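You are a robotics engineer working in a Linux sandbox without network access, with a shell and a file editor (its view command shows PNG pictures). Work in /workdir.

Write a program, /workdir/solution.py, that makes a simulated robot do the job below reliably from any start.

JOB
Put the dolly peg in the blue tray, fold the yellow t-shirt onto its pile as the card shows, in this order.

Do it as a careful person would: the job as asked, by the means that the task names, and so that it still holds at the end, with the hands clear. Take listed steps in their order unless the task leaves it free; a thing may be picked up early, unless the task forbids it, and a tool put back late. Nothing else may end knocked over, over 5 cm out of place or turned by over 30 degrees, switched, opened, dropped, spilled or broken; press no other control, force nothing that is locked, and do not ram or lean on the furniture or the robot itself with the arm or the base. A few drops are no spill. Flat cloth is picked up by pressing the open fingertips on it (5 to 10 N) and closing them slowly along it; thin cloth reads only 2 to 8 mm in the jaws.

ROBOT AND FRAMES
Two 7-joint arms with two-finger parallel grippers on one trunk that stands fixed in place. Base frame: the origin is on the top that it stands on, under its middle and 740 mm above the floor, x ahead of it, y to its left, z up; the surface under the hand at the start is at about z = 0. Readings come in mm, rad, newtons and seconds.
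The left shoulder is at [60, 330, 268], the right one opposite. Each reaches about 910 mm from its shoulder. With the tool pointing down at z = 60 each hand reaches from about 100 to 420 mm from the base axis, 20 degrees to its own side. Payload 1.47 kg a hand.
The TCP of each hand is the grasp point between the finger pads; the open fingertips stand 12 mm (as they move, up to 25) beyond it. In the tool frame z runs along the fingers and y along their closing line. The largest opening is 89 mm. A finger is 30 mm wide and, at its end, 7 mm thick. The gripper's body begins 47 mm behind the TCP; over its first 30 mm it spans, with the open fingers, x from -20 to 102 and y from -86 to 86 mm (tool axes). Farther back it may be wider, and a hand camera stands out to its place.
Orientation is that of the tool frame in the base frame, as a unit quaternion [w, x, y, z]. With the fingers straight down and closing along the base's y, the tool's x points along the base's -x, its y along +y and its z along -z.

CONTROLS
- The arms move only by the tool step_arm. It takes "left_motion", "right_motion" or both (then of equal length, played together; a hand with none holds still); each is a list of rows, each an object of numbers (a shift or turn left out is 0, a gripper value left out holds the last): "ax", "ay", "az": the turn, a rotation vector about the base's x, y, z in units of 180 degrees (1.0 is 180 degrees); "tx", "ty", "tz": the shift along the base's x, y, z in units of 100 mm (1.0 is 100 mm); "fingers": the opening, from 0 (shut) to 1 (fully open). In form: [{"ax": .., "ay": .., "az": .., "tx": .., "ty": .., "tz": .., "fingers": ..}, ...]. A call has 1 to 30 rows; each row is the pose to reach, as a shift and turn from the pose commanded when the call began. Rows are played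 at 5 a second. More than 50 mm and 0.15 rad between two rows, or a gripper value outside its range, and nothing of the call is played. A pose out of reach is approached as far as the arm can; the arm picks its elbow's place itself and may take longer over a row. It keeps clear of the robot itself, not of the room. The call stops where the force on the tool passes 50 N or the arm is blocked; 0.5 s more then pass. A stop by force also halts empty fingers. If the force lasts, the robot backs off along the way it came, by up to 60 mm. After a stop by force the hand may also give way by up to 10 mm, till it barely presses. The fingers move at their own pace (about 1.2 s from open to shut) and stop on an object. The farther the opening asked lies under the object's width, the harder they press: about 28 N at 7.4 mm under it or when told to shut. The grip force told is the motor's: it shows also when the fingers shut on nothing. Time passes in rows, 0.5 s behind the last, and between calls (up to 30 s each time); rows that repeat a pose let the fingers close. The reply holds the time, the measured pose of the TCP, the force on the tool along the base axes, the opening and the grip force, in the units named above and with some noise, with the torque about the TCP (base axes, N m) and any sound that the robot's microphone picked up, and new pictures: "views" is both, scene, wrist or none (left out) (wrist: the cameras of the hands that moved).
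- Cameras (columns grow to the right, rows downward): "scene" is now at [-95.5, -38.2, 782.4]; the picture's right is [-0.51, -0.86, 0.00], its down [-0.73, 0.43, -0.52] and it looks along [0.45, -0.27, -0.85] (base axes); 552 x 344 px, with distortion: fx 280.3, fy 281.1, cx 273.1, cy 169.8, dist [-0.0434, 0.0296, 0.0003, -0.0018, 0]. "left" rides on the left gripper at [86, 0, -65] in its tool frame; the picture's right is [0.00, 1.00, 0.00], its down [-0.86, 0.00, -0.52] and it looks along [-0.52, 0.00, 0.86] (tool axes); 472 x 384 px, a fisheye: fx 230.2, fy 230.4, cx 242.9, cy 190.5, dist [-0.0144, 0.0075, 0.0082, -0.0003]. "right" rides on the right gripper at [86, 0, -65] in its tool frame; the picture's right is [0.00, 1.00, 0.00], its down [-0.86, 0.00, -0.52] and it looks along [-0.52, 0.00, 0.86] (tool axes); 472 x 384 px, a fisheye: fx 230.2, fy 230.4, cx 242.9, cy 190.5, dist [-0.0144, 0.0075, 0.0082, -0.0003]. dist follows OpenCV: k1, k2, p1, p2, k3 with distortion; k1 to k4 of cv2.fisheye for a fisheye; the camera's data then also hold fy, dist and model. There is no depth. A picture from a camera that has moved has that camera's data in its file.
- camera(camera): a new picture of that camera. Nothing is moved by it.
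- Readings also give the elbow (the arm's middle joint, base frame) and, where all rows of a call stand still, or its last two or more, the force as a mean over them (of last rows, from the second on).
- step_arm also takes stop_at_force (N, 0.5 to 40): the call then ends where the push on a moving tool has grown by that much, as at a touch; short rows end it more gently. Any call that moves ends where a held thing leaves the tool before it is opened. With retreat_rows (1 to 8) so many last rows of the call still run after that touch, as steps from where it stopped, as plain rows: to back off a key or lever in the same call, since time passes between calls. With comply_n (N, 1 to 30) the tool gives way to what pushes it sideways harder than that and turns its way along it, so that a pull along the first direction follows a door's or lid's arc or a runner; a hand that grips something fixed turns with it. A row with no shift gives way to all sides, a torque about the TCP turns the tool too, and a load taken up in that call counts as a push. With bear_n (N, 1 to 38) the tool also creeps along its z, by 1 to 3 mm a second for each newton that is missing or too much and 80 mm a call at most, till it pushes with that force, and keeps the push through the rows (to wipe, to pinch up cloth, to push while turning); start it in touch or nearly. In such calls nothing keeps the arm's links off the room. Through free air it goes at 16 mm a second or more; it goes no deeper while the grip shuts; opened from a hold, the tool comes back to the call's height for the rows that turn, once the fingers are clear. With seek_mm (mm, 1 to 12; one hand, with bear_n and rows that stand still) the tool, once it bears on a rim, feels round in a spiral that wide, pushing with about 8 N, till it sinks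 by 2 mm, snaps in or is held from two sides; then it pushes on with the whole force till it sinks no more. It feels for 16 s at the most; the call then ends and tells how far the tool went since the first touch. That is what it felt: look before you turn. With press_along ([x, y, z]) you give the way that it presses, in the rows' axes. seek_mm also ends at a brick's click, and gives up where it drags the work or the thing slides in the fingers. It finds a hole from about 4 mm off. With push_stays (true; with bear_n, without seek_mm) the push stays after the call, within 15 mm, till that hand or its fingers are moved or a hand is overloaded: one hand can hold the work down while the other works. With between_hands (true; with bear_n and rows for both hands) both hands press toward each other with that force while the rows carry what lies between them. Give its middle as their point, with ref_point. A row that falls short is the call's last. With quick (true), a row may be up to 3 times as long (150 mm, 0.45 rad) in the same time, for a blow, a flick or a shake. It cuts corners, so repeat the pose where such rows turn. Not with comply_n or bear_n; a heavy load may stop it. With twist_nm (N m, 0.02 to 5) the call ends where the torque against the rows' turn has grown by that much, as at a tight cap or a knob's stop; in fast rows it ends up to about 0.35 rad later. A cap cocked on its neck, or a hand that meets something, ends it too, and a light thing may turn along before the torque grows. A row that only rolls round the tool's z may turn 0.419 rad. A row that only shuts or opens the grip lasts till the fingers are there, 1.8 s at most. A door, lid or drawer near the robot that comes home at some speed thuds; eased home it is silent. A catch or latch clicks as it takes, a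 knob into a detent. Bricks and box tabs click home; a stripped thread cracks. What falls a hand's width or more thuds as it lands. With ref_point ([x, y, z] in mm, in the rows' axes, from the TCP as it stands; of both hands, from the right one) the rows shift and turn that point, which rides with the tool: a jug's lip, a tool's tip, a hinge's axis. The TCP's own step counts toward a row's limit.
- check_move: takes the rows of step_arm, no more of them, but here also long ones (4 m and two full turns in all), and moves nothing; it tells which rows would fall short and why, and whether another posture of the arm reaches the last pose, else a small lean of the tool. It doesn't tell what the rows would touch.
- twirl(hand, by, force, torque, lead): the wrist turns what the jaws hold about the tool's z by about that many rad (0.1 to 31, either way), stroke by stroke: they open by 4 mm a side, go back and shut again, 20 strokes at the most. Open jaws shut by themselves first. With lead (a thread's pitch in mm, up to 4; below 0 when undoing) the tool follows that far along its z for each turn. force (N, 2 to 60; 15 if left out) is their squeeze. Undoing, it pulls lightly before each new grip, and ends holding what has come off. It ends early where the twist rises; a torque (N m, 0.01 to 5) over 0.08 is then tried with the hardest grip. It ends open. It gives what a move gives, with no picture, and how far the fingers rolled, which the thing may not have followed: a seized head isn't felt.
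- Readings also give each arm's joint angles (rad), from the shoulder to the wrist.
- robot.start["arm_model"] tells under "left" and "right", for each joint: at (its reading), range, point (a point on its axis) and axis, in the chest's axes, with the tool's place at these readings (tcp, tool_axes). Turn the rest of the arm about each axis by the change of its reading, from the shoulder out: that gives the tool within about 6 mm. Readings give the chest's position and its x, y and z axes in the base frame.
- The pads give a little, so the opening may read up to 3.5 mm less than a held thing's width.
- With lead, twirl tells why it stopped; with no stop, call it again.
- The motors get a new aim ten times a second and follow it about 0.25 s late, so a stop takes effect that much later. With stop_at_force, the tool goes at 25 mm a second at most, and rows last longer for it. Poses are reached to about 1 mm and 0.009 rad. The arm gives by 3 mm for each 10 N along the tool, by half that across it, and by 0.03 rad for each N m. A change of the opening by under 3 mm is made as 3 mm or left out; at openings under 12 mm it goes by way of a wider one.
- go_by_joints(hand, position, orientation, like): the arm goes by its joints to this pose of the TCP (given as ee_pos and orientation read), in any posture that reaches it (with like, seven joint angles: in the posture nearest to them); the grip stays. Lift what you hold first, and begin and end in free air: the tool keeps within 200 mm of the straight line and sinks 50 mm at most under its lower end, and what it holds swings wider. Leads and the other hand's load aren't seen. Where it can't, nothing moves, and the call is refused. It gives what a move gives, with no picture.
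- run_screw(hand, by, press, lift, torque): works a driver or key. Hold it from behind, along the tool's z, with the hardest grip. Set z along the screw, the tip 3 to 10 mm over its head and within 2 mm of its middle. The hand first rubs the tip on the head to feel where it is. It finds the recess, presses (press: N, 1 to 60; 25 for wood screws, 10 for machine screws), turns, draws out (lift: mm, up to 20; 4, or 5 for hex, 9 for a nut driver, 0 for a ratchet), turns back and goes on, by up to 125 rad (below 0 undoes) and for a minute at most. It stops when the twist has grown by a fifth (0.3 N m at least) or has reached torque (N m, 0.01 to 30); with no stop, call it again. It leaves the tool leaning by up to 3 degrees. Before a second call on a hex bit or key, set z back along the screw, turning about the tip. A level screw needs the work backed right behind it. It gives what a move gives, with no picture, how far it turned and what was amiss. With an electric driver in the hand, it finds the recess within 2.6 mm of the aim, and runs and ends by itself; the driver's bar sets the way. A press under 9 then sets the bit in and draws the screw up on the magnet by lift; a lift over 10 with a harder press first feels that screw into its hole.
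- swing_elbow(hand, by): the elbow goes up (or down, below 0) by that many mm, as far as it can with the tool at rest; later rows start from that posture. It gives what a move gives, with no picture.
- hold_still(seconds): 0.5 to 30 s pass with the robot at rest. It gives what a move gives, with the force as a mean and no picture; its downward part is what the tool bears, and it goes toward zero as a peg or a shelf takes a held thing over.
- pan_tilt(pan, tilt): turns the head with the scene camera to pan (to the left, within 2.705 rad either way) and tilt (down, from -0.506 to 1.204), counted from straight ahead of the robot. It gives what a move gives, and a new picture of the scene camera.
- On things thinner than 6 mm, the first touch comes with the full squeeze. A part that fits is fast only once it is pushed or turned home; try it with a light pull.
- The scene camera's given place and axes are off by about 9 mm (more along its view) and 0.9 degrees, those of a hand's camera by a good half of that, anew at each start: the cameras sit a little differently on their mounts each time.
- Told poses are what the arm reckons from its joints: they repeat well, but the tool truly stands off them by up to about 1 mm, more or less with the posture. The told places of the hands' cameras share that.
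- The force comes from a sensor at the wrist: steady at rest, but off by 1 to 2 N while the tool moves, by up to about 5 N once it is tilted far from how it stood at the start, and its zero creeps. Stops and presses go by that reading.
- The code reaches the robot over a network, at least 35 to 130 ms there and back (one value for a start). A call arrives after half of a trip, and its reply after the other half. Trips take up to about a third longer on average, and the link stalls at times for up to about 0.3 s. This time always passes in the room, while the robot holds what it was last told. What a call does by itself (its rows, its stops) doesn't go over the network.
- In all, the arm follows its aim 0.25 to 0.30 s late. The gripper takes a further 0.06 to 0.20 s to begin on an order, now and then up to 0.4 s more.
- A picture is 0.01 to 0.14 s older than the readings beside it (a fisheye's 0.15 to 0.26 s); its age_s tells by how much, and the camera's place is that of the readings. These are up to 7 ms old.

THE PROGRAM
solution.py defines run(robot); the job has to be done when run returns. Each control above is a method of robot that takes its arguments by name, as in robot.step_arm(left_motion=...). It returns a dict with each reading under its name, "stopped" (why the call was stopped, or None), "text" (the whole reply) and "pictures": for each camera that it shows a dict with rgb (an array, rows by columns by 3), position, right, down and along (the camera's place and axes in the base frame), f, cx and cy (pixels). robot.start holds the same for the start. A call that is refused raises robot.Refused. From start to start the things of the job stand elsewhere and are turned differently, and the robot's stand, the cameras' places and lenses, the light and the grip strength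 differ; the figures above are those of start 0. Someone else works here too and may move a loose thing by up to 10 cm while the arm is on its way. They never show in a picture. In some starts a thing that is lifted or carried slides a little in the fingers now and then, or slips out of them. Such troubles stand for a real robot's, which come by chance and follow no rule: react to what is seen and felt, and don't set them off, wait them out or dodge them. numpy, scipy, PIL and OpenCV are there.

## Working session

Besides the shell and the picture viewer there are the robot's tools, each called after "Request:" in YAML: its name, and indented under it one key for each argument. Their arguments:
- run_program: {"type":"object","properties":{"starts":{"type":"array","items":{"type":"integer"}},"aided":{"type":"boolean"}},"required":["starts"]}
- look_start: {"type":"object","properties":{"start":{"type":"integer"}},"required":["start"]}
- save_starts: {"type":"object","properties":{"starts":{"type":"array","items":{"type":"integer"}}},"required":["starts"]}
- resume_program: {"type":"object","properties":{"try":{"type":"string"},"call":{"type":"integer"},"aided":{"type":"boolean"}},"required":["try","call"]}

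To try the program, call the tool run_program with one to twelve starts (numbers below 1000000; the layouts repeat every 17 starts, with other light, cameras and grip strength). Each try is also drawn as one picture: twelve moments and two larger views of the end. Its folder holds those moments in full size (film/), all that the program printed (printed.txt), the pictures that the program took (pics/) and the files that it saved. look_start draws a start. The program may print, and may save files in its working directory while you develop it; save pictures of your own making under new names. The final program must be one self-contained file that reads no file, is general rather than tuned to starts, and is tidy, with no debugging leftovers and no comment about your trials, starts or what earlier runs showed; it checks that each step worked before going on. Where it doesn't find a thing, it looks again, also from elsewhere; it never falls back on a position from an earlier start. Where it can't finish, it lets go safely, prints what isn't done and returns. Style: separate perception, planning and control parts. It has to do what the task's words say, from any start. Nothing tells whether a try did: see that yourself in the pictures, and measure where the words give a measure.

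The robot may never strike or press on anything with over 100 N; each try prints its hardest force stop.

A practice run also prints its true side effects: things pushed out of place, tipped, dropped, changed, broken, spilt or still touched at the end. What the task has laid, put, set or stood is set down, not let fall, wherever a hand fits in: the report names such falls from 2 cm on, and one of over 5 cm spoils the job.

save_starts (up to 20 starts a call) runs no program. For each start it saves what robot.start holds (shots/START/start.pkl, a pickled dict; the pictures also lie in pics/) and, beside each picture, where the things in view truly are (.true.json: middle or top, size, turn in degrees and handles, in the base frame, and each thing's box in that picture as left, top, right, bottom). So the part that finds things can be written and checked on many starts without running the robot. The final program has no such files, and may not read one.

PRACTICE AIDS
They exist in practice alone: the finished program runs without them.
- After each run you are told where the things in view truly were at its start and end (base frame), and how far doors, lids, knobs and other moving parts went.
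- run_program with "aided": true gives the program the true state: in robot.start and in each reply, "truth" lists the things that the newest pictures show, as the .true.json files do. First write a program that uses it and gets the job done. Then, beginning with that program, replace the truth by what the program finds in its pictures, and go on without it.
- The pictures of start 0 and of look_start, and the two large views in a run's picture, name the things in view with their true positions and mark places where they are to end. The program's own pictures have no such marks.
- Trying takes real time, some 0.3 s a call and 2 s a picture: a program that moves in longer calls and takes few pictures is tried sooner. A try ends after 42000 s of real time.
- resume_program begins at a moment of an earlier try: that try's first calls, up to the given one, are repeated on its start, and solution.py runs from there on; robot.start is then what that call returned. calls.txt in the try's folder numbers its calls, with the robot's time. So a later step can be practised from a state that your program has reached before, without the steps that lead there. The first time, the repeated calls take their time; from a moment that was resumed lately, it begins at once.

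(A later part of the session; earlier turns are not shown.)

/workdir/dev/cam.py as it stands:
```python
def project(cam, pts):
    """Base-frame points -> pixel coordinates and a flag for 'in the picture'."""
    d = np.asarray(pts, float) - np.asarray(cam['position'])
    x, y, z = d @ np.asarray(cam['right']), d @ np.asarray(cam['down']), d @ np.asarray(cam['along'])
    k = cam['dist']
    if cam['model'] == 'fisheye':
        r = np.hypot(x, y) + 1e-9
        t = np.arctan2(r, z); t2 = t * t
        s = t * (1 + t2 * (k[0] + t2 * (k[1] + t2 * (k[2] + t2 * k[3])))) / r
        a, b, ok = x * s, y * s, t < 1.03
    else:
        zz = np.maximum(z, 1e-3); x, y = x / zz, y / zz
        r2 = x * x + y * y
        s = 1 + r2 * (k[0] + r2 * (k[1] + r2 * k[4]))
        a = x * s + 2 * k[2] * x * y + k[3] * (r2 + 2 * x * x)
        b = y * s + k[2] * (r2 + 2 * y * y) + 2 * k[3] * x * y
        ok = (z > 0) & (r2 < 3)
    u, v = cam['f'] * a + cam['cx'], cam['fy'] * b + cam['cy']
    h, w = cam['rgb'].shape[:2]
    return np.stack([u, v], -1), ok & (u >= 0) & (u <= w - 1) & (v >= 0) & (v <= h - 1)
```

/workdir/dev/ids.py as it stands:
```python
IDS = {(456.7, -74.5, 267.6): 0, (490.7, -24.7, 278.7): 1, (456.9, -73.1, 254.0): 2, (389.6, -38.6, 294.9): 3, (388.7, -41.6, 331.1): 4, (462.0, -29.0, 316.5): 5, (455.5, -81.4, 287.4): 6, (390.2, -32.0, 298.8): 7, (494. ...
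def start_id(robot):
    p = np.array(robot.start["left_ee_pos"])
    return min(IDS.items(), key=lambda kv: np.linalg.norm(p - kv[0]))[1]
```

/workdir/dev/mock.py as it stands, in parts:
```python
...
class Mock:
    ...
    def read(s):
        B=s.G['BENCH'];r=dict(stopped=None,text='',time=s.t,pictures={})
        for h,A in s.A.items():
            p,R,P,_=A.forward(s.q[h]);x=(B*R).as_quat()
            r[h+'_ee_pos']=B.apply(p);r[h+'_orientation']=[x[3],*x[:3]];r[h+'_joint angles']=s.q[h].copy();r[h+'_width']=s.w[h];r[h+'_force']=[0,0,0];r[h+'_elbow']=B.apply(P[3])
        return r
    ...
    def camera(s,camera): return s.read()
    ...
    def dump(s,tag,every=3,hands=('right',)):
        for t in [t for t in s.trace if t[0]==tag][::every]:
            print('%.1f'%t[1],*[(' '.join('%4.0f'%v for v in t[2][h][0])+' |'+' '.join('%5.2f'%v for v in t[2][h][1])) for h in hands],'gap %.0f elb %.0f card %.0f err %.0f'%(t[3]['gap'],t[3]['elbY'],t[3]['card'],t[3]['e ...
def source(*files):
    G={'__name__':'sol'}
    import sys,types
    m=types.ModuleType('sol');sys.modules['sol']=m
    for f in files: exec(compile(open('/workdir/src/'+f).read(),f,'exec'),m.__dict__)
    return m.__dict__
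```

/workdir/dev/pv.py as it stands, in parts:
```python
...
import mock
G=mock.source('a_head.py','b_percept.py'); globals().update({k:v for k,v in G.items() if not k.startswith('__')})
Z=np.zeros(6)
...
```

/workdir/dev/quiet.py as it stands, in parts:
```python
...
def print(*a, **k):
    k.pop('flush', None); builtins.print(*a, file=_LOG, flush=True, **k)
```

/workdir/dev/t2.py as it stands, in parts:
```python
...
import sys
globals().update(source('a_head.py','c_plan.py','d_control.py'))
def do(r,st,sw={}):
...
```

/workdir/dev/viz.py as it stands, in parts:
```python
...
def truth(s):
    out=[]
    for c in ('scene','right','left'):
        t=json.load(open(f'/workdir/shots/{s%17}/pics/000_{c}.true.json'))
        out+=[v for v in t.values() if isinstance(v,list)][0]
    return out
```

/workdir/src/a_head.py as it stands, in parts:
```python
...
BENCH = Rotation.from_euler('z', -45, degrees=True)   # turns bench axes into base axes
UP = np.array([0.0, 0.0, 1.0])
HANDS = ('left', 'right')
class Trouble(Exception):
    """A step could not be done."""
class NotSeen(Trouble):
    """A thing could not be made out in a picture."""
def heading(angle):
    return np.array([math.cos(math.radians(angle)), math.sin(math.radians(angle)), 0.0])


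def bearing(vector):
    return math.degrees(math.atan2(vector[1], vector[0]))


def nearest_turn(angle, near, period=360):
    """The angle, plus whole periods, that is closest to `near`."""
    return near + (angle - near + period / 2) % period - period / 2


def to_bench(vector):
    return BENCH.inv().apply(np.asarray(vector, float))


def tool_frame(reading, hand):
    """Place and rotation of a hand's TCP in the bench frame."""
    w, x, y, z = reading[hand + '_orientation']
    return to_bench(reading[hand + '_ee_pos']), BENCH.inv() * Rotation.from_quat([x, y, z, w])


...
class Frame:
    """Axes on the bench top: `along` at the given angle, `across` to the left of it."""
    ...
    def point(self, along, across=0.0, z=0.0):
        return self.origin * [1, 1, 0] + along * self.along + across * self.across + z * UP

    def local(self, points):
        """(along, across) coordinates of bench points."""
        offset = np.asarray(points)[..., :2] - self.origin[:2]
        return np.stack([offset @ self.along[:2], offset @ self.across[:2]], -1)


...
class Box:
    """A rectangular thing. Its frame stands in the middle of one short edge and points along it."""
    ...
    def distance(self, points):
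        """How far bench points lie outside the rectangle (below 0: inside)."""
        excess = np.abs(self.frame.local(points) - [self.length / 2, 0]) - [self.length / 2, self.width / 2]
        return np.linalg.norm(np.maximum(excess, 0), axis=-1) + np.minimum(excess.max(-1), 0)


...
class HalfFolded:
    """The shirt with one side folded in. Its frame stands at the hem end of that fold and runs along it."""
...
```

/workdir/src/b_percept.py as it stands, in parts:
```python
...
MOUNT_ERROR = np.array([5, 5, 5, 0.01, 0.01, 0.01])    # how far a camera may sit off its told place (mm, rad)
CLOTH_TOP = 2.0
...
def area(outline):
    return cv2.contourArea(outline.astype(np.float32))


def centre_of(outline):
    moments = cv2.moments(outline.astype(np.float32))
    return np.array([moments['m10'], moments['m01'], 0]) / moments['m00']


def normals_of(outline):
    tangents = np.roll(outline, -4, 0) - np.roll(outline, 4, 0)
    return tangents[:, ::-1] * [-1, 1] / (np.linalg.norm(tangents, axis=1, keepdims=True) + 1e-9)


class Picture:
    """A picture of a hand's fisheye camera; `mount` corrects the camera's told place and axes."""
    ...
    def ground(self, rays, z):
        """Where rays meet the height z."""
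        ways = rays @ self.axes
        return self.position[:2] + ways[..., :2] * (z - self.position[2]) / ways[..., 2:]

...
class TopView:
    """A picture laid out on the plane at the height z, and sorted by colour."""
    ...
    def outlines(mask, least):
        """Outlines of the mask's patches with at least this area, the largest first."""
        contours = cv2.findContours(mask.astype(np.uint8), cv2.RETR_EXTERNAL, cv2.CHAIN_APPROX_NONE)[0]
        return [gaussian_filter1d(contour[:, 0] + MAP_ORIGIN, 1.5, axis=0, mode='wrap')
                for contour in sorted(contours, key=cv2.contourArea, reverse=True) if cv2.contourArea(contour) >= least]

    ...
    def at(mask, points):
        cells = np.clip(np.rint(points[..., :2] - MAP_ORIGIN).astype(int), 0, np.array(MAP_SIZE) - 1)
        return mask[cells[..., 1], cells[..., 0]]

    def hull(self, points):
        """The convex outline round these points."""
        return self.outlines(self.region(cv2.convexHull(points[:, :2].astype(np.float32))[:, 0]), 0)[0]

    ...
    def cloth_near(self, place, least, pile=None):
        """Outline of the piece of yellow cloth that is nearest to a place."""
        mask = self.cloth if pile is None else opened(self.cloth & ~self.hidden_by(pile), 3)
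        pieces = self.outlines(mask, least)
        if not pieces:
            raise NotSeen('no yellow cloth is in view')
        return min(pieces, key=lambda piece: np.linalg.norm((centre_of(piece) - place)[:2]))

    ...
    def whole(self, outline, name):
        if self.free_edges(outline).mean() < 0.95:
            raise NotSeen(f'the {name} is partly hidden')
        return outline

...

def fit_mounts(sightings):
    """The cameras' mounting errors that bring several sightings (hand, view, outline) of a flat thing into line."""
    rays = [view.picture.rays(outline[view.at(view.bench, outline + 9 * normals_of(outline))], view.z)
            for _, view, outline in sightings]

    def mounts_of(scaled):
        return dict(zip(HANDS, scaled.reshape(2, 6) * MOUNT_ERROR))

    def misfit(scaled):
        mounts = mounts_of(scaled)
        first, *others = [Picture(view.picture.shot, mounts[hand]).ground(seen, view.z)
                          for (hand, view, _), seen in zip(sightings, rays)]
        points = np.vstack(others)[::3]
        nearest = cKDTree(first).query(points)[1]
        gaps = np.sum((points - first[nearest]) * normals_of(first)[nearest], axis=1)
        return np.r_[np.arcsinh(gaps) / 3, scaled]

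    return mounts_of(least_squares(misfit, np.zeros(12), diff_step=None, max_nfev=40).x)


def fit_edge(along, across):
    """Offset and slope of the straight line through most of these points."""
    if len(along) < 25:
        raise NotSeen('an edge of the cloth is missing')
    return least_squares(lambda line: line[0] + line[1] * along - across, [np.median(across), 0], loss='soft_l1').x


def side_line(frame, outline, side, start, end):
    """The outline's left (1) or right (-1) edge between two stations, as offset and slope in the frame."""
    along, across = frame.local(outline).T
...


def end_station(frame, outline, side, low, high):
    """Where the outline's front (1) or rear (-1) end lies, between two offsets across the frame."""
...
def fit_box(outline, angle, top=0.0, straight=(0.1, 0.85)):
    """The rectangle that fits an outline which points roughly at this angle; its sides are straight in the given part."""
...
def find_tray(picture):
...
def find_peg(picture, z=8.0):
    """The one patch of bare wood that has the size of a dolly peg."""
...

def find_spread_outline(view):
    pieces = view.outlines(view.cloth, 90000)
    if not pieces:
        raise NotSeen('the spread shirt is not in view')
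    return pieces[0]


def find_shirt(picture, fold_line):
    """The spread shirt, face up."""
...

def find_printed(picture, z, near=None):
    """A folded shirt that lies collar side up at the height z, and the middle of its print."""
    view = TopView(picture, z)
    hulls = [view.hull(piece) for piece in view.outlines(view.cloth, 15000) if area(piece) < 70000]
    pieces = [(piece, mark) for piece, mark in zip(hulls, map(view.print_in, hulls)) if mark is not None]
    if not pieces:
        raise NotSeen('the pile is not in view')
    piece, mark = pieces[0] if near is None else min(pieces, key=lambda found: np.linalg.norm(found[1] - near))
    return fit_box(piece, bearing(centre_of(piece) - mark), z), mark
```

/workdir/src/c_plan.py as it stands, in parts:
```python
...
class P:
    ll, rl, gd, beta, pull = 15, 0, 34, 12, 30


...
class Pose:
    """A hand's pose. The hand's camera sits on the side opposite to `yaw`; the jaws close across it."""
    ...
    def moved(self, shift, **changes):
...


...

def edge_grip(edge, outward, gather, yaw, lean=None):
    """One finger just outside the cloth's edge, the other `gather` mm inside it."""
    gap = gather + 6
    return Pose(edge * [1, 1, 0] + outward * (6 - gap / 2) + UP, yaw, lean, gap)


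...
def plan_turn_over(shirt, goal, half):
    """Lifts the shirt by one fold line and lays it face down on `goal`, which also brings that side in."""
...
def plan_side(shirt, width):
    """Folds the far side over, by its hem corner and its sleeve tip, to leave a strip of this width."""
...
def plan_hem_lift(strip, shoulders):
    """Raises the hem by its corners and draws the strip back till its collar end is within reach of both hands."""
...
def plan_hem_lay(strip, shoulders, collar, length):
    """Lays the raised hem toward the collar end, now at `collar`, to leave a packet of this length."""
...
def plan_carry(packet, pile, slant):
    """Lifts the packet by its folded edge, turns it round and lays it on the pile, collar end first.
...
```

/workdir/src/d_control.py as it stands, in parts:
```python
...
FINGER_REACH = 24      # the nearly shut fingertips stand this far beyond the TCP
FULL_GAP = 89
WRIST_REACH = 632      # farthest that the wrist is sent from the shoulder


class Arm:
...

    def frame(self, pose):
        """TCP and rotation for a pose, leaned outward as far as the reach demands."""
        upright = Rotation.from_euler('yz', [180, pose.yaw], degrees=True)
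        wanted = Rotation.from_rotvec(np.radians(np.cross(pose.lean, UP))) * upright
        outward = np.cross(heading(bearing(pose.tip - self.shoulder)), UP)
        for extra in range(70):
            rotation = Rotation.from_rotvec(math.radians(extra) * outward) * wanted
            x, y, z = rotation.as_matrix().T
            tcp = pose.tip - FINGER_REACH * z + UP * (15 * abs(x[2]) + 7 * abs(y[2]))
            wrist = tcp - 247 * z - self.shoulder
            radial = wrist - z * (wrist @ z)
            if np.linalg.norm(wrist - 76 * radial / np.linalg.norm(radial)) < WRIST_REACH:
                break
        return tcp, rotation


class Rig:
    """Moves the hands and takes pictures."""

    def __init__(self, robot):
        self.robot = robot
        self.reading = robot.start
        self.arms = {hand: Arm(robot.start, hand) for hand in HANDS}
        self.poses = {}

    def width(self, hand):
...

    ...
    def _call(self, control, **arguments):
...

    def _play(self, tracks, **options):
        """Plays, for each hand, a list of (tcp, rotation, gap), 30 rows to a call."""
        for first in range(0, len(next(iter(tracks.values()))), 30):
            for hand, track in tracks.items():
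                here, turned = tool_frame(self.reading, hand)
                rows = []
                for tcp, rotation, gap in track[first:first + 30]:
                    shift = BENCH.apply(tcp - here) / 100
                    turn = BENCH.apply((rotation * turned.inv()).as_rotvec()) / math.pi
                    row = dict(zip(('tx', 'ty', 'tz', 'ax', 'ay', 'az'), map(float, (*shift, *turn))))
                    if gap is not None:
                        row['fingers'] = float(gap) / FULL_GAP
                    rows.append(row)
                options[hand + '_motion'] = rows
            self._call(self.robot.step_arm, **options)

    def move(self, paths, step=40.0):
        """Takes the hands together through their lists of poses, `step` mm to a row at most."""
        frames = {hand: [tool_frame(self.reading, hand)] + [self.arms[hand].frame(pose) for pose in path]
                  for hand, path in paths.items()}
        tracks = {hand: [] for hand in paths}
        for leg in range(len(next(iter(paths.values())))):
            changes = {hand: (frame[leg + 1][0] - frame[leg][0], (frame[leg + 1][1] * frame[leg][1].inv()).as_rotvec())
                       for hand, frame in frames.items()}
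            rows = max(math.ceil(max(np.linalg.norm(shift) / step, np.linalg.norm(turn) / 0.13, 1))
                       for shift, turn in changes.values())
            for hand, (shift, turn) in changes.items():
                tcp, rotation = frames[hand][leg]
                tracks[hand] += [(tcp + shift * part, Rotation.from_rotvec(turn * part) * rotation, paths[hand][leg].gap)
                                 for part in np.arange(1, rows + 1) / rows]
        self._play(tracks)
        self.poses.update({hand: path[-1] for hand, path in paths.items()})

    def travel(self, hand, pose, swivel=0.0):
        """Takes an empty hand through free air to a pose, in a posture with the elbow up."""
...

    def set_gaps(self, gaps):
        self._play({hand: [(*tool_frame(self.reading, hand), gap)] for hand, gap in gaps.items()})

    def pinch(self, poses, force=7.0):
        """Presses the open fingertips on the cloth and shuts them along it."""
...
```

```bash
cd /workdir/src; python3 - <<'EOF'
s=open('b_percept.py').read()
a=s.index("def fit_mounts"); b=s.index("def fit_edge")
s=s[:a]+'''def fit_mount(pictures):
    """The camera's mounting error that brings several pictures of the spread shirt into line."""
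    rays = []
    for picture in pictures:
        view = TopView(picture, CLOTH_TOP)
        outline = spread_outline(view)
        rays.append(picture.rays(outline[view.at(view.bench, outline + 9 * normals_of(outline))], CLOTH_TOP))

    def misfit(scaled):
        first, *others = [Picture(picture.shot, scaled * MOUNT_ERROR).ground(seen, CLOTH_TOP)
                          for picture, seen in zip(pictures, rays)]
        points = np.vstack(others)[::3]
        nearest = cKDTree(first).query(points)[1]
        gaps = np.sum((points - first[nearest]) * normals_of(first)[nearest], axis=1)
        return np.r_[np.arcsinh(gaps) / 3, scaled]

    return least_squares(misfit, np.zeros(6), max_nfev=40).x * MOUNT_ERROR


def height_of(pictures, points, z):
    """The true height of a spot that two pictures show at these points of the plane z."""
    gaps = [np.subtract(*[picture.ground(picture.rays(point, z), level) for picture, point in zip(pictures, points)])
            for level in (z, z + 1)]
    slope = gaps[1] - gaps[0]
    return z - gaps[0] @ slope / (slope @ slope)


'''+s[b:]
s=s.replace("find_spread_outline","spread_outline").replace("view.outlines(view.cloth, 90000)","view.outlines(view.cloth, 70000)")
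a=s.index("def find_printed")
s=s[:a]+'''def find_printed(picture, z, near=None):
    """A folded shirt that lies collar side up at the height z, and the middle of its print."""
    view = TopView(picture, z)
    hulls = [hull for hull in map(view.hull, view.outlines(view.cloth, 15000)) if area(hull) < 70000]
    pieces = [(piece, mark) for piece, mark in zip(hulls, map(view.print_in, hulls)) if mark is not None]
    if not pieces:
        raise NotSeen('the pile is not in view')
    piece, mark = pieces[0] if near is None else min(pieces, key=lambda found: np.linalg.norm(found[1] - near))
    return fit_box(piece, bearing(centre_of(piece) - mark), z), mark


def find_half_folded(picture, expected, pile):
    """The shirt, face down with one side folded in, where it lies about as the box `expected`."""
    view = TopView(picture, CLOTH_TOP + 2)
    outline = view.whole(view.cloth_near(expected.middle, 50000, pile), 'shirt')
    offset, slope = side_line(expected.frame, outline, -1, 40, expected.length - 70)
    frame = Frame(expected.frame.point(0, offset), expected.frame.angle + math.degrees(slope))
    along, across = frame.local(outline).T
    hem = end_station(frame, outline, -1, 20, expected.width)
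    offset, slope = side_line(frame, outline, 1, hem + 15, hem + 120)
    far = offset + slope * hem
    corner = frame.point(end_station(frame, outline, -1, far - 50, far - 10), far)
    tip = np.argmax(across)
    return HalfFolded(Frame(frame.point(hem), frame.angle), corner, frame.point(along[tip], across[tip]))


def find_folded(picture, expected, pile):
    """The shirt, folded to a rectangle that lies about as the box `expected`."""
    view = TopView(picture, expected.top)
    outline = view.whole(view.cloth_near(expected.middle, 20000, pile), 'shirt')
    return fit_box(view.hull(outline) if expected.length < 300 else outline, expected.frame.angle, expected.top)


def find_collar(picture, strip, pile):
    """How far along the strip its collar end reaches."""
    view = TopView(picture, strip.top)
    along, across = strip.frame.local(view.cloth_near(strip.middle, 5000, pile)).T
    return float(along[np.abs(across) < strip.width / 2].max())
'''
open('b_percept.py','w').write(s)

s=open('d_control.py').read()
a=s.index("    def _play("); b=s.index("    def move(")
s=s[:a]+'''    def _rows(self, hand, track):
        here, turned = tool_frame(self.reading, hand)
        rows = []
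        for tcp, rotation, gap in track:
            shift = BENCH.apply(tcp - here) / 100
            turn = BENCH.apply((rotation * turned.inv()).as_rotvec()) / math.pi
            rows.append(dict(zip(('tx', 'ty', 'tz', 'ax', 'ay', 'az'), map(float, (*shift, *turn)))))
            if gap is not None:
                rows[-1]['fingers'] = float(gap) / FULL_GAP
        return rows

    def _play(self, tracks, **options):
        """Plays, for each hand, a list of (tcp, rotation, gap)."""
        motions = {hand + '_motion': self._rows(hand, track) for hand, track in tracks.items()}
        self._call(self.robot.step_arm, **motions, **options)

    def _follow(self, tracks):
        """Plays long tracks in calls of 30 rows, and goes on from where a call ends early."""
        done, count, early = 0, len(next(iter(tracks.values()))), 0
        while done < count:
            part = {hand: track[done:done + 30] for hand, track in tracks.items()}
            self._play(part)
            misses = np.max([[np.linalg.norm(row[0] - tool_frame(self.reading, hand)[0]) for row in track]
                             for hand, track in part.items()], axis=0)
            if misses[-1] < 10:
                done += len(misses)
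            elif early < 3:
                done, early = done + int(np.argmin(misses)) + (misses.min() < 4), early + 1
            else:
                raise Trouble('a hand could not follow its way')

'''+s[b:]
s=s.replace("""                                 for part in np.arange(1, rows + 1) / rows]
        self._play(tracks)""","""                                 for part in np.arange(1, rows + 1) / rows]
        self._follow(tracks)""")
s=s.replace("    def set_gaps(self, gaps):","""    def photograph(self, hand='right'):
        self._call(self.robot.hold_still, seconds=0.5)
        return self.robot.camera(camera=hand)['pictures'][hand]

    def set_gaps(self, gaps):""")
open('d_control.py','w').write(s)

s=open('c_plan.py').read()
s=s.replace("def edge_grip(",'''def view_of(place, yaw, height):
    """A pose from which the hand's camera sees a place in the clear part of its picture."""
    return Pose(place * [1, 1, 0] + (55 - 0.35 * height) * heading(yaw) + height * UP, yaw)


def far_view_of(place, shoulder, aside=0.0):
    """A pose from which the hand's camera looks straight down on a far place."""
    outward = bearing(place - shoulder)
    return Pose(Frame(place, outward).point(-45, aside, 270), outward + 180, 28 * heading(outward))


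def plan_workspace(tray):
    """Where the shirt is folded: the middle of its hem, clear of the tray and within reach of both hands."""
    frame = Frame(np.array([300.0, 176.0, 0.0]), -15)
    return Frame(frame.point(0) + [max(0.0, frame.local(tray.corners)[:, 0].max() + 24), 0, 0], frame.angle)


def edge_grip(''')
open('c_plan.py','w').write(s)
EOF
cat > e_job.py <<'EOF'


# ================================================================ the job

PARKED = Pose((200, 480, 250), 180)
BENCH_MIDDLE = np.array([475.0, 95.0, 0.0])
OVERVIEWS = [view_of(BENCH_MIDDLE + [aside, 12, 0], 270, height) for aside, height in ((0, 320), (200, 280), (-200, 280))]


class Job:
    def __init__(self, robot):
        self.rig = Rig(robot)
        self.shoulders = {hand: arm.shoulder for hand, arm in self.rig.arms.items()}
        self.mount = np.zeros(6)

    def picture(self):
        return Picture(self.rig.photograph(), self.mount)

    def look(self, pose):
        self.rig.travel('right', pose)
        if self.rig.width('right') < FULL_GAP - 5:
            self.rig.set_gaps({'right': FULL_GAP})
        return self.picture()

    def search(self, finder, poses):
        """Looks from one pose after another till the finder has what it wants."""
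        for pose in poses:
            try:
                return finder(self.look(pose))
            except NotSeen as failure:
                last = failure
        raise last

    def search_around(self, finder, place, yaw, height):
        return self.search(finder, [view_of(place, yaw, height), view_of(place, yaw - 20, height + 70),
                                    view_of(place, 180, height + 70)])

    def calibrate(self):
        self.rig.travel('left', PARKED)
        middle = self.search(lambda picture: centre_of(spread_outline(TopView(picture, CLOTH_TOP))), OVERVIEWS)
        pictures = [self.look(view_of(middle, yaw, height)) for yaw, height in ((270, 330), (180, 220), (100, 300))]
        self.mount = fit_mount(pictures)

    # ---------------------------------------------------------------- the peg

    def pick_peg(self, peg):
        rig = self.rig
        for _ in range(4):
            grip = Pose(peg.middle + UP * (peg.top - 13), nearest_turn(peg.frame.angle, 240, 180))
            before, peg = peg, find_peg(self.look(grip.moved(120 * UP)), peg.top - 8)
            if np.linalg.norm(peg.middle - before.middle) < 12:
                break
        grip = Pose(peg.middle + UP * (peg.top - 13), nearest_turn(peg.frame.angle, grip.yaw, 180), gap=49)
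        rig.move({'right': [grip.moved(70 * UP), grip.moved(40 * UP), grip.moved(15 * UP), grip]}, step=20)
        rig.set_gaps({'right': 0})
        rig.move({'right': [grip.moved(42 * UP, gap=None)]})
        return self.holds_peg()

    def holds_peg(self):
        return 9 < self.rig.width('right') < 22

    def place_peg(self, tray):
        rig = self.rig
        for _ in range(3):
            yaw = nearest_turn(tray.frame.angle, 265, 180)
            low = Pose(tray.middle + 48 * heading(yaw) + 50 * UP, yaw)
            rig.move({'right': [low, low.moved(45 * UP)]})
            if not self.holds_peg():
                return
            before, tray = tray, find_tray(self.picture())
            if np.linalg.norm(tray.middle - before.middle) < 15:
                break
        place = Pose(tray.middle + 9 * UP, nearest_turn(tray.frame.angle, yaw, 180))
        rig.move({'right': [place.moved(45 * UP), place.moved(20 * UP), place]}, step=20)
        rig.set_gaps({'right': 40})
        rig.move({'right': [place.moved(80 * UP)]})

    def stow_peg(self):
        for _ in range(5):
            self.tray = self.search(find_tray, OVERVIEWS)
            peg = self.search(find_peg, OVERVIEWS)
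            if self.tray.distance(peg.middle) < 40:
                picture = self.look(view_of(self.tray.middle, 270, 170))
                self.tray, peg = find_tray(picture), find_peg(picture, 12)
                if self.tray.distance(peg.corners).max() < 3:
                    return
            try:
                if self.pick_peg(peg):
                    self.place_peg(self.tray)
                    picture = self.look(view_of(self.tray.middle, 270, 170))
                    self.tray, peg = find_tray(picture), find_peg(picture, 12)
                    if self.tray.distance(peg.corners).max() < 3:
                        return
            except NotSeen:
                continue
        raise Trouble('the peg is not in the tray')

    # ---------------------------------------------------------------- the shirt

    def find_pile(self):
        rough = self.search(lambda picture: find_printed(picture, 35)[0], OVERVIEWS[1:] + OVERVIEWS[:1]).middle
        pictures = [self.look(far_view_of(rough, self.shoulders['right'], aside)) for aside in (130, 0)]
        top = height_of(pictures, [find_printed(picture, 35, rough)[1] for picture in pictures], 35)
        return replace(find_printed(pictures[-1], top - 6, rough)[0], top=top)

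    def take(self, stroke, swivel=0.0):
        rig = self.rig
        for hand in ('right', 'left'):
            if hand in stroke.grips:
                rig.travel(hand, stroke.grips[hand].moved(110 * UP), swivel * (hand == 'right'))
        rig.pinch(stroke.grips)

    def perform(self, stroke, swivel=0.0):
        rig = self.rig
        if stroke.grips:
            self.take(stroke, swivel)
        for leg in stroke.legs:
            rig.move(leg)
        if stroke.release:
            rig.move(stroke.release)
            if 'left' in stroke.release:
                rig.travel('left', PARKED)

    def turn_over(self):
        half = self.pile.width / 2 + 1
        shirt = self.search(lambda picture: find_shirt(picture, half), OVERVIEWS)
        goal = plan_workspace(self.tray)
        self.perform(plan_turn_over(shirt, goal, half))
        return Box(goal, shirt.length, 2 * half, 6)

    def fold_side(self, strip):
        middle = strip.frame.point(strip.length / 2, 75)
        shirt = self.search_around(lambda picture: find_half_folded(picture, strip, self.pile), middle, strip.frame.angle + 270, 290)
        self.perform(plan_side(shirt, strip.width))
        return replace(strip, frame=Frame(shirt.frame.point(0, strip.width / 2 + 9 + P.pull), shirt.frame.angle))

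    def fold_hem(self, expected):
        strip = self.search_around(lambda picture: find_folded(picture, expected, self.pile), expected.middle, expected.frame.angle + 270, 250)
        lift = plan_hem_lift(strip, self.shoulders)
        self.perform(lift, swivel=0.4)
        collar = min(strip.length, strip.frame.local(lift.legs[-1]['left'][-1].tip)[0] + strip.length - 64)
        length = self.pile.length + 10
        self.perform(plan_hem_lay(strip, self.shoulders, collar, length))
        return Box(Frame(strip.frame.point(collar - length), strip.frame.angle), length, strip.width, 10)

    def stack(self, expected):
        packet = self.search_around(lambda picture: find_folded(picture, expected, self.pile), expected.middle, expected.frame.angle + 270, 170)
        self.pile = self.find_pile()
        self.perform(plan_carry(packet, self.pile, P.slant))
        picture = self.look(far_view_of(self.pile.middle, self.shoulders['right']))
        return find_printed(picture, self.pile.top + 8, self.pile.middle)

    def run(self):
        self.calibrate()
        self.stow_peg()
        self.pile = self.find_pile()
        self.stack(self.fold_hem(self.fold_side(self.turn_over())))


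def run(robot):
    try:
        Job(robot).run()
    except Trouble as trouble:
        print('Not done:', trouble)
EOF
sed -i 's/ll, rl, gd, beta, pull = 15, 0, 34, 12, 30/ll, rl, gd, beta, pull, slant = 15, 0, 34, 12, 30, 10/' c_plan.py
cd ../dev; cat > dbg.py <<'EOF'


# ---------------------------------------------------------------- development aids
import builtins, pickle, time, functools, traceback
np.set_printoptions(precision=1, suppress=True, linewidth=200)
_LOG = open('log.txt', 'w'); _T0 = time.time(); _N = [0, 0]
def log(*a):
    builtins.print(*a, file=_LOG, flush=True)
_KNOWN = ('time', 'left_', 'right_', 'chest', 'head pan', 'left joints', 'right joints', 'truth')
def fmt(x):
    if isinstance(x, Frame): return 'F(%.0f,%.0f a%.1f)' % (*x.origin[:2], x.angle)
    if isinstance(x, Box): return 'Box(%s mid %s L%.0f W%.0f top%.0f)' % (fmt(x.frame), x.middle[:2].round(), x.length, x.width, x.top)
    if isinstance(x, HalfFolded): return 'Half(%s corner %s tip %s)' % (fmt(x.frame), x.frame.local(x.hem_corner).round(), x.frame.local(x.sleeve_tip).round())
    if isinstance(x, tuple): return ' '.join(map(fmt, x))
    if hasattr(x, 'frame'): return '%s %s' % (fmt(x.frame), {k: round(float(v)) for k, v in vars(x).items() if np.isscalar(v)})
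    return str(x)
def note(rig, tag):
    r = rig.reading; _N[1] += 1
    log(tag, '#%d t=%.1f real=%.0f' % (_N[1], r['time'], time.time() - _T0), ' | '.join('%s %s F%s w%.1f q7=%.2f eY%.0f' % (h[0], rig.tip(h).round().astype(int), np.round(r[h + '_force']).astype(int), r[h + '_width'], r[h + '_joint angles'][6], to_bench(r[h + '_elbow'])[1]) for h in HANDS))
    for line in r['text'].split('\n'):
        if line.strip() and not line.startswith(_KNOWN): log('     >', line[:300])
_call0 = Rig._call
def _call1(self, control, **a):
    try:
        _call0(self, control, **a)
    finally:
        if 'seconds' in a: _N[1] += 1
        else: note(self, '  ' + ('bear' if 'bear_n' in a else 'jump' if 'like' in a else 'step'))
Rig._call = _call1
def save(rig, cam, name, mount=None):
    r = rig.robot.camera(camera=cam); _N[0] += 1; _N[1] += 1
    f = '%02d_%s' % (_N[0], name)
    pickle.dump(dict(r['pictures'][cam], mount=mount, truth=r.get('truth'), reading={k: v for k, v in r.items() if k not in ('pictures', 'truth')}), open(f + '.pkl', 'wb'))
    log('    pic', f, '#%d' % _N[1])
    for t in r.get('truth') or []:
        if t['name'] == 'yellow t-shirt' and _STAGE[0] not in ('calibrate', 'stow_peg'):
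            log('      truth', to_bench(t['own_corners'] + [t['neck']]).round().astype(int).tolist(), 'top', t['top_z'])
    return r['pictures'][cam]
_STAGE = ['']; _JOB = []
def _photo(self, hand='right'):
    self._call(self.robot.hold_still, seconds=0.5)
    return save(self, hand, _STAGE[0], _JOB[0].mount)
Rig.photograph = _photo
def _traced(name):
    f = globals()[name]
    def g(*a, **k):
        try: out = f(*a, **k)
        except Exception as e:
            log('   ', name, 'FAILED', repr(e)); raise
        log('   ', name, '->', fmt(out * [1, 1, 1, 57, 57, 57] if name == 'fit_mount' else out)); return out
    globals()[name] = g
for _n in [n for n in globals() if n.startswith('find_')] + ['fit_mount', 'height_of', 'plan_workspace']: _traced(_n)
def _staged(name):
    f = getattr(Job, name)
    def g(self, *a, **k):
        _JOB[:] = [self]; _STAGE[0] = name; log('==', name, *map(fmt, a)); return f(self, *a, **k)
    setattr(Job, name, g)
for _n in ('calibrate', 'stow_peg', 'turn_over', 'fold_side', 'fold_hem', 'stack'): _staged(_n)
_move0 = Rig.move
WATCH = {}
def _move1(self, paths, *a, **k):
    _move0(self, paths, *a, **k)
    for cam in WATCH.get(_STAGE[0], ()): save(self, cam, _STAGE[0] + '_' + cam, _JOB[0].mount)
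Rig.move = _move1
EOF
cat > e7.py <<'EOF'
WATCH.update(turn_over=['scene'], fold_side=['scene'], fold_hem=['scene', 'left', 'right'], stack=['scene', 'right'])
VAR = {0: {}, 2: dict(pull=0), 3: dict(gd=24), 4: dict(pull=0, beta=0), 5: dict(ll=5), 6: dict(slant=20), 7: dict(pull=0, slant=15), 8: dict(gd=44),
       9: dict(pull=15, slant=20), 12: dict(pull=0, ll=25, rl=5), 13: dict(pull=15, beta=22), 1: dict(pull=0)}
_run0 = run
def run(robot):
    v = VAR.get(start_id(robot), {}); log('variant', start_id(robot), v)
    for k, x in v.items(): setattr(P, k, x)
    try: _run0(robot)
    except Exception: log(traceback.format_exc()); raise
EOF
cat > mk.sh <<'EOF'
#!/bin/bash
cd /workdir/dev; cat ../src/a_head.py ../src/b_percept.py ../src/c_plan.py ../src/d_control.py ../src/e_job.py "$@" > ../solution.py
EOF
./mk.sh dbg.py ids.py e7.py; cd /tmp; python3 -c "
import sys; sys.path.insert(0,'/workdir'); import solution; print('ok')"; sed -n 1,200p /workdir/runs/007_start2/printed.txt | head -30 | cut -c1-180
```

```text
ok
   shirt [[666, 315, 2], [334, 315, 2], [247, -31, 3], [752, -31, 3], [500, -120, 2]] top 8.0 open 1.0
peg t=15.8 real=45  r [199  98  33] F[0.1, 0.2, -0.7] w15.5 e[ 257 -178  565]
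R 2 pile [912.16774773  59.39696962  31.        ] 265.0
pinched t=42.0 real=545  l [599 301  30] F[-1.7, -1.0, 6.9] w5.3 e[ 99 289 332] | r [589 -82  27] F[0.0, 0.4, 7.0] w5.0 e[ 326 -173  561]
  !! left err 8.4 None
key t=47.9 real=717  l [331 414 350] F[0.6, -1.1, 0.9] w2.0 e[-93 279 549] | r [707 398 354] F[-1.8, 0.0, -1.1] w4.3 e[415 -23 471]
   shirt [[333, 426, 267], [380, 464, 88], [681, 390, 0], [663, 433, 183], [754, 403, 256]] top 345.0 open 0.24
  !! left err 71.8 stopped in row 18 (right hand): the arm was blocked (forearm on something outside); the commanded pose is now the measured one
  !! right err 76.6 stopped in row 18 (right hand): the arm was blocked (forearm on something outside); the commanded pose is now the measured one
key t=53.7 real=874 stopped in row 18 (right hand): the arm was blocked (forearm on something outside); the commanded pose is now the measured one l [331  73  71] F[0.5, -0.8, 0.9]
      left hand out of reach, approached as far as the arm can: row 17 (row 17: the arm would meet the other arm; short by 14.0 mm and 0.0 rad)
   shirt [[332, 120, 23], [375, 289, 7], [659, 373, -10], [649, 206, 5], [751, 130, 4]] top 51.0 open 0.71
  !! left err 36.5 stopped in row 7 (right hand): the arm was blocked; the commanded pose is now the measured one
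  !! right err 37.8 stopped in row 7 (right hand): the arm was blocked; the commanded pose is now the measured one
v1 t=59.4 real=914  
   shirt [[327, 121, 5], [374, 289, 2], [659, 373, -10], [647, 207, 5], [752, 132, 2]] top 36.0 open 0.75
axis 1.2653036016110173 [377.72508579 123.24715017   0.        ]
pinched t=78.2 real=1289  l [394 276  27] F[-0.4, -0.9, 6.6] w3.6 e[ 26 261 471] | r [636 364  20] F[4.7, 3.4, 6.5] w1.7 e[352  71 387]
  !! right err 9.8 None
side2 t=83.4 real=1442  l [393 139  28] F[0.6, -1.1, 1.8] w3.3 e[ 35 124 388] | r [641  60  29] F[-0.9, -1.4, -0.7] w1.3 e[364 -59 520]
v2 t=89.9 real=1522  
   shirt [[332, 110, 5], [375, 149, 15], [614, 88, 28], [617, 210, 13], [753, 156, 2]] top 47.0 open 0.44
  !! right err 7.4 stopped in row 20 (right hand): the arm was blocked (forearm on something outside); the commanded pose is now the measured one
Traceback (most recent call last):
  File "solution.py", line 305, in run
    pinch(c, {h: tip(h, gp[h], grips[h][1] + ang, tlt[h], ang - 90) for h in grips}, {h: 36 for h in grips})
```

```bash
cd /workdir/dev; cat > mj.py <<'EOF'
"""whole job on the kinematic mock, with stubbed perception"""
import sys,json,pickle,mock,numpy as np
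from viz import truth
PILES={1:(925,106,256),4:(922,201,271),5:(931,156,287),10:(965,109,236),14:(963,144,260),16:(966,174,268)}
def trial(n,var={},stub=None):
    G=mock.source('a_head.py','b_percept.py','c_plan.py','d_control.py','e_job.py')
    for k,x in var.items(): setattr(G['P'],k,x)
    Box,Frame,heading,tb=G['Box'],G['Frame'],G['heading'],G['to_bench']
    def box(c,a,L,W,top): return Box(Frame(np.array([c[0],c[1],0.])-L/2*heading(a),a),L,W,top)
    tr={t['name']:t for t in truth(n)[::-1]}
    p=[t for t in truth(n) if 'folded' in t['name'] and t['centre'][2]>20]
    pl=(*tb(p[0]['centre'])[:2],p[0]['yaw']+135) if p else PILES[n]
    pile=box(pl,pl[2],218,179,42); tray=box(tb(tr['blue tray']['centre']),tr['blue tray']['yaw']+135,150,100,30)
    peg=[box(tb(tr['dolly peg']['centre']),tr['dolly peg']['yaw']+45,100,16,16)]
    cx=450 if n in(0,7,8,12,13) else 500
    m=mock.Mock(G,n); m.camera=lambda camera: dict(m.read(),pictures={camera:None})
    G.update(Picture=lambda *a:None,TopView=lambda *a:None,spread_outline=lambda v:None,centre_of=lambda o:np.array([cx,85.,0]),fit_mount=lambda p:np.zeros(6),
      find_tray=lambda p:tray,find_peg=lambda p,z=8:peg[0] if z!=12 else box(tray.middle,tray.frame.angle,100,16,20),find_printed=lambda *a:(pile,pile.middle),height_of=lambda *a:42,
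      find_shirt=lambda p,h:G['Shirt'](Frame(np.array([cx,315.,0]),-90),447,332,423),
      find_half_folded=lambda p,e,pl:G['HalfFolded'](Frame(e.frame.point(0,-90),e.frame.angle),e.frame.point(0,166),e.frame.point(346,253)),
      find_folded=lambda p,e,pl:e)
    J=G['Job']; J.holds_peg=lambda s:True
    if stub: stub(G,m)
    for nm in('calibrate','stow_peg','find_pile','turn_over','fold_side','fold_hem','stack'):
        def wrap(f,nm=nm):
            def g(s,*a):
                old=m.tag;m.tag=nm;r=f(s,*a);m.tag=old;return r
            return g
        setattr(J,nm,wrap(getattr(J,nm)))
    G['run'](m); return m
if __name__=='__main__':
    ms=[(n,trial(n)) for n in map(int,sys.argv[1:])]
    for tag in ms[0][1].stats:
        print('%-10s'%tag,' '.join('%s=%.0f(%d)'%(k,*min((m.stats[tag][k],n) for n,m in ms if tag in m.stats)) for k in ms[0][1].stats[tag]))
EOF
time python3 mj.py 0 1 2 3 4 5 6 7 8 9 10 11 12 13 14 15 16
```

```text
calibrate  gap=253(7) elbY=-295(0) col=130(1) card=10(16) llim=89(12) llean=-2(9) rlim=36(7) rlean=-3(1) err=-0(16) t=12(0)
stow_peg   gap=81(3) elbY=-343(11) col=135(11) card=117(11) llim=112(15) llean=-0(4) rlim=16(11) rlean=-1(7) err=-0(2) t=38(1)
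find_pile  gap=49(7) elbY=-270(2) col=227(2) card=128(16) llim=112(15) llean=-0(4) rlim=66(2) rlean=-28(16) err=-0(16) t=127(8)
turn_over  gap=185(1) elbY=-263(7) col=156(8) card=22(5) llim=89(5) llean=-23(4) rlim=28(13) rlean=-29(1) err=-0(0) t=71(1)
fold_side  gap=153(1) elbY=-186(14) col=180(15) card=71(1) llim=111(15) llean=-20(14) rlim=51(15) rlean=-12(15) err=-0(6) t=92(1)
fold_hem   gap=78(15) elbY=-256(14) col=160(15) card=122(15) llim=89(1) llean=-30(2) rlim=25(1) rlean=-11(1) err=-0(10) t=115(8)
stack      gap=153(1) elbY=-184(13) col=233(15) card=44(2) llim=112(15) llean=-0(4) rlim=33(4) rlean=-39(10) err=-0(5) t=153(7)
real	0m24.202s
user	0m24.101s
sys	0m0.110s
```

```bash
cd /workdir/dev; cat > t.py <<'EOF'
from mj import *
m=trial(11); m.dump('stow_peg',5); m.dump('calibrate',4)
EOF
python3 t.py
```

```text
14.5  507   53  328 | 0.03 -0.48  0.00  2.21 -0.00  1.41  1.79 gap 411 elb -256 card 154 err -0
14.5  483  145  343 | 0.23 -0.28  0.00  2.00 -0.00  1.42 -0.13 gap 299 elb -217 card 154 err -0
17.5  475  164  344 | 0.27 -0.24  0.00  1.96 -0.00  1.42 -0.51 gap 253 elb -208 card 154 err -0
20.5  566  181  304 | 0.12 -0.03  0.00  1.85 -0.00  1.32 -0.66 gap 305 elb -156 card 154 err -0
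20.5  795  111  147 |-0.26  0.51  0.00  1.58 -0.00  1.05 -1.03 gap 506 elb -96 card 130 err -0
24.5  795  111   67 |-0.26  0.62  0.00  1.65 -0.00  0.87 -1.03 gap 501 elb -84 card 122 err -0
26.7  795  111   48 |-0.26  0.65 -0.00  1.66 -0.00  0.83 -1.03 gap 501 elb -80 card 119 err -0
28.3  646   95   70 |-0.15  0.24  0.02  2.24 -0.01  0.66 -0.86 gap 451 elb -119 card 147 err -0
29.3  458   75   72 | 0.02 -0.19  0.17  2.76  0.06  0.57 -0.55 gap 359 elb -188 card 154 err -0
30.3  271   55   73 | 0.43 -0.55  0.47  3.00  0.39  0.67 -0.12 gap 305 elb -288 card 154 err -0
31.3  159   42  119 | 0.67 -0.70  0.64  2.88  0.51  0.92  0.23 gap 289 elb -343 card 154 err -0
33.4  166   90   66 | 0.47 -0.31  0.77  2.82  0.40  0.59  0.24 gap 270 elb -231 card 154 err -0
35.6  166   90  113 | 0.49 -0.50  0.71  2.77  0.44  0.81  0.19 gap 247 elb -282 card 154 err -0
36.2  159   93  177 | 0.96 -0.53  0.20  2.68  0.13  0.98  0.32 gap 224 elb -294 card 154 err -0
0.0  647  -10  331 |-1.28 -0.34  0.80  1.97  0.24  1.42  2.59 gap 296 elb -128 card 154 err -0
0.0  647  -10  331 |-1.28 -0.34  0.80  1.97  0.24  1.42  2.59 gap 419 elb -128 card 154 err -0
2.5  606   50  346 |-0.83 -0.31  0.57  1.97  0.17  1.42  1.71 gap 469 elb -160 card 154 err -0
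2.5  504  145  348 | 0.05 -0.26  0.11  1.96  0.03  1.42 -0.07 gap 317 elb -204 card 154 err -0
5.5  486  156  348 | 0.24 -0.24  0.00  1.95 -0.00  1.43 -0.54 gap 267 elb -208 card 154 err -0
5.5  500  145  354 | 0.20 -0.25  0.00  1.94 -0.00  1.45 -0.59 gap 285 elb -208 card 154 err -0
8.5  517  114  291 | 0.12 -0.30  0.00  2.17 -0.00  1.28  0.23 gap 343 elb -220 card 154 err -0
11.5  521   79  256 | 0.05 -0.37  0.00  2.33 -0.00  1.18  1.03 gap 389 elb -233 card 154 err -0
11.5  515   51  302 | 0.01 -0.47  0.00  2.28 -0.00  1.34  1.79 gap 416 elb -253 card 154 err -0
```

```bash
cd /workdir/src; python3 - <<'EOF'
s=open('d_control.py').read()
a=s.index("    def frame(self, pose):"); b=s.index("class Rig:")
s=s[:a]+'''    def frame(self, pose):
        """TCP and rotation for a pose, leaned outward as the reach demands, or inward to keep the elbow off the wall."""
        upright = Rotation.from_euler('yz', [180, pose.yaw], degrees=True)
        wanted = Rotation.from_rotvec(np.radians(np.cross(pose.lean, UP))) * upright
        outward = np.cross(heading(bearing(pose.tip - self.shoulder)), UP)
        extra = 0
        for _ in range(70):
            rotation = Rotation.from_rotvec(math.radians(extra) * outward) * wanted
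            x, y, z = rotation.as_matrix().T
            tcp = pose.tip - FINGER_REACH * z + UP * (15 * abs(x[2]) + 7 * abs(y[2]))
            wrist = tcp - 247 * z - self.shoulder
            radial = wrist - z * (wrist @ z)
            if np.linalg.norm(wrist - 76 * radial / np.linalg.norm(radial)) > WRIST_REACH:
                extra += 1
            elif np.linalg.norm(wrist[:2]) < min(WRIST_ROOM, WRIST_ROOM - 60 + 0.6 * pose.tip[2]):
                extra -= 1
            else:
                break
        return tcp, rotation


'''+s[b:]
s=s.replace("WRIST_REACH = 632      # farthest that the wrist is sent from the shoulder\n","WRIST_REACH = 632      # farthest that the wrist is sent from the shoulder\nWRIST_ROOM = 350       # nearest that a raised wrist is sent to it\n")
open('d_control.py','w').write(s)
s=open('e_job.py').read()
s=s.replace("""        pictures = [self.look(view_of(middle, yaw, height)) for yaw, height in ((270, 330), (180, 220), (100, 300))]
""","""        pictures = [self.look(view_of(middle + [0, out, 0], yaw, height))
                    for out, yaw, height in ((0, 270, 330), (20, 190, 220), (60, 110, 300))]
""")
s=s.replace("""            low = Pose(tray.middle + 48 * heading(yaw) + 50 * UP, yaw)
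            rig.move({'right': [low, low.moved(45 * UP)]})""","""            low = Pose(tray.middle + 50 * UP, yaw)
            rig.move({'right': [low, low.moved(20 * heading(yaw) + 60 * UP)]})""")
open('e_job.py','w').write(s)
EOF
cd ../dev; python3 mj.py 0 1 2 3 4 5 6 7 8 9 10 11 12 13 14 15 16
```

```text
calibrate  gap=253(7) elbY=-254(0) col=130(1) card=10(16) llim=89(12) llean=-2(9) rlim=36(7) rlean=-3(1) err=-0(7) t=12(0)
stow_peg   gap=81(3) elbY=-248(2) col=180(11) card=117(11) llim=112(15) llean=-0(4) rlim=30(2) rlean=-15(2) err=-0(14) t=38(1)
find_pile  gap=49(7) elbY=-227(2) col=242(2) card=128(16) llim=112(15) llean=-0(4) rlim=78(15) rlean=-28(16) err=-0(16) t=127(1)
turn_over  gap=185(1) elbY=-222(0) col=170(8) card=22(5) llim=89(5) llean=-23(4) rlim=34(13) rlean=-29(1) err=-0(0) t=71(1)
fold_side  gap=153(1) elbY=-186(14) col=180(15) card=71(1) llim=111(15) llean=-20(14) rlim=51(15) rlean=-12(15) err=-0(6) t=92(1)
fold_hem   gap=73(5) elbY=-236(2) col=165(15) card=122(15) llim=89(1) llean=-30(2) rlim=25(1) rlean=-11(1) err=-0(10) t=115(1)
stack      gap=153(1) elbY=-184(13) col=233(15) card=44(2) llim=112(15) llean=-0(4) rlim=33(4) rlean=-39(10) err=-0(5) t=153(7)
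```

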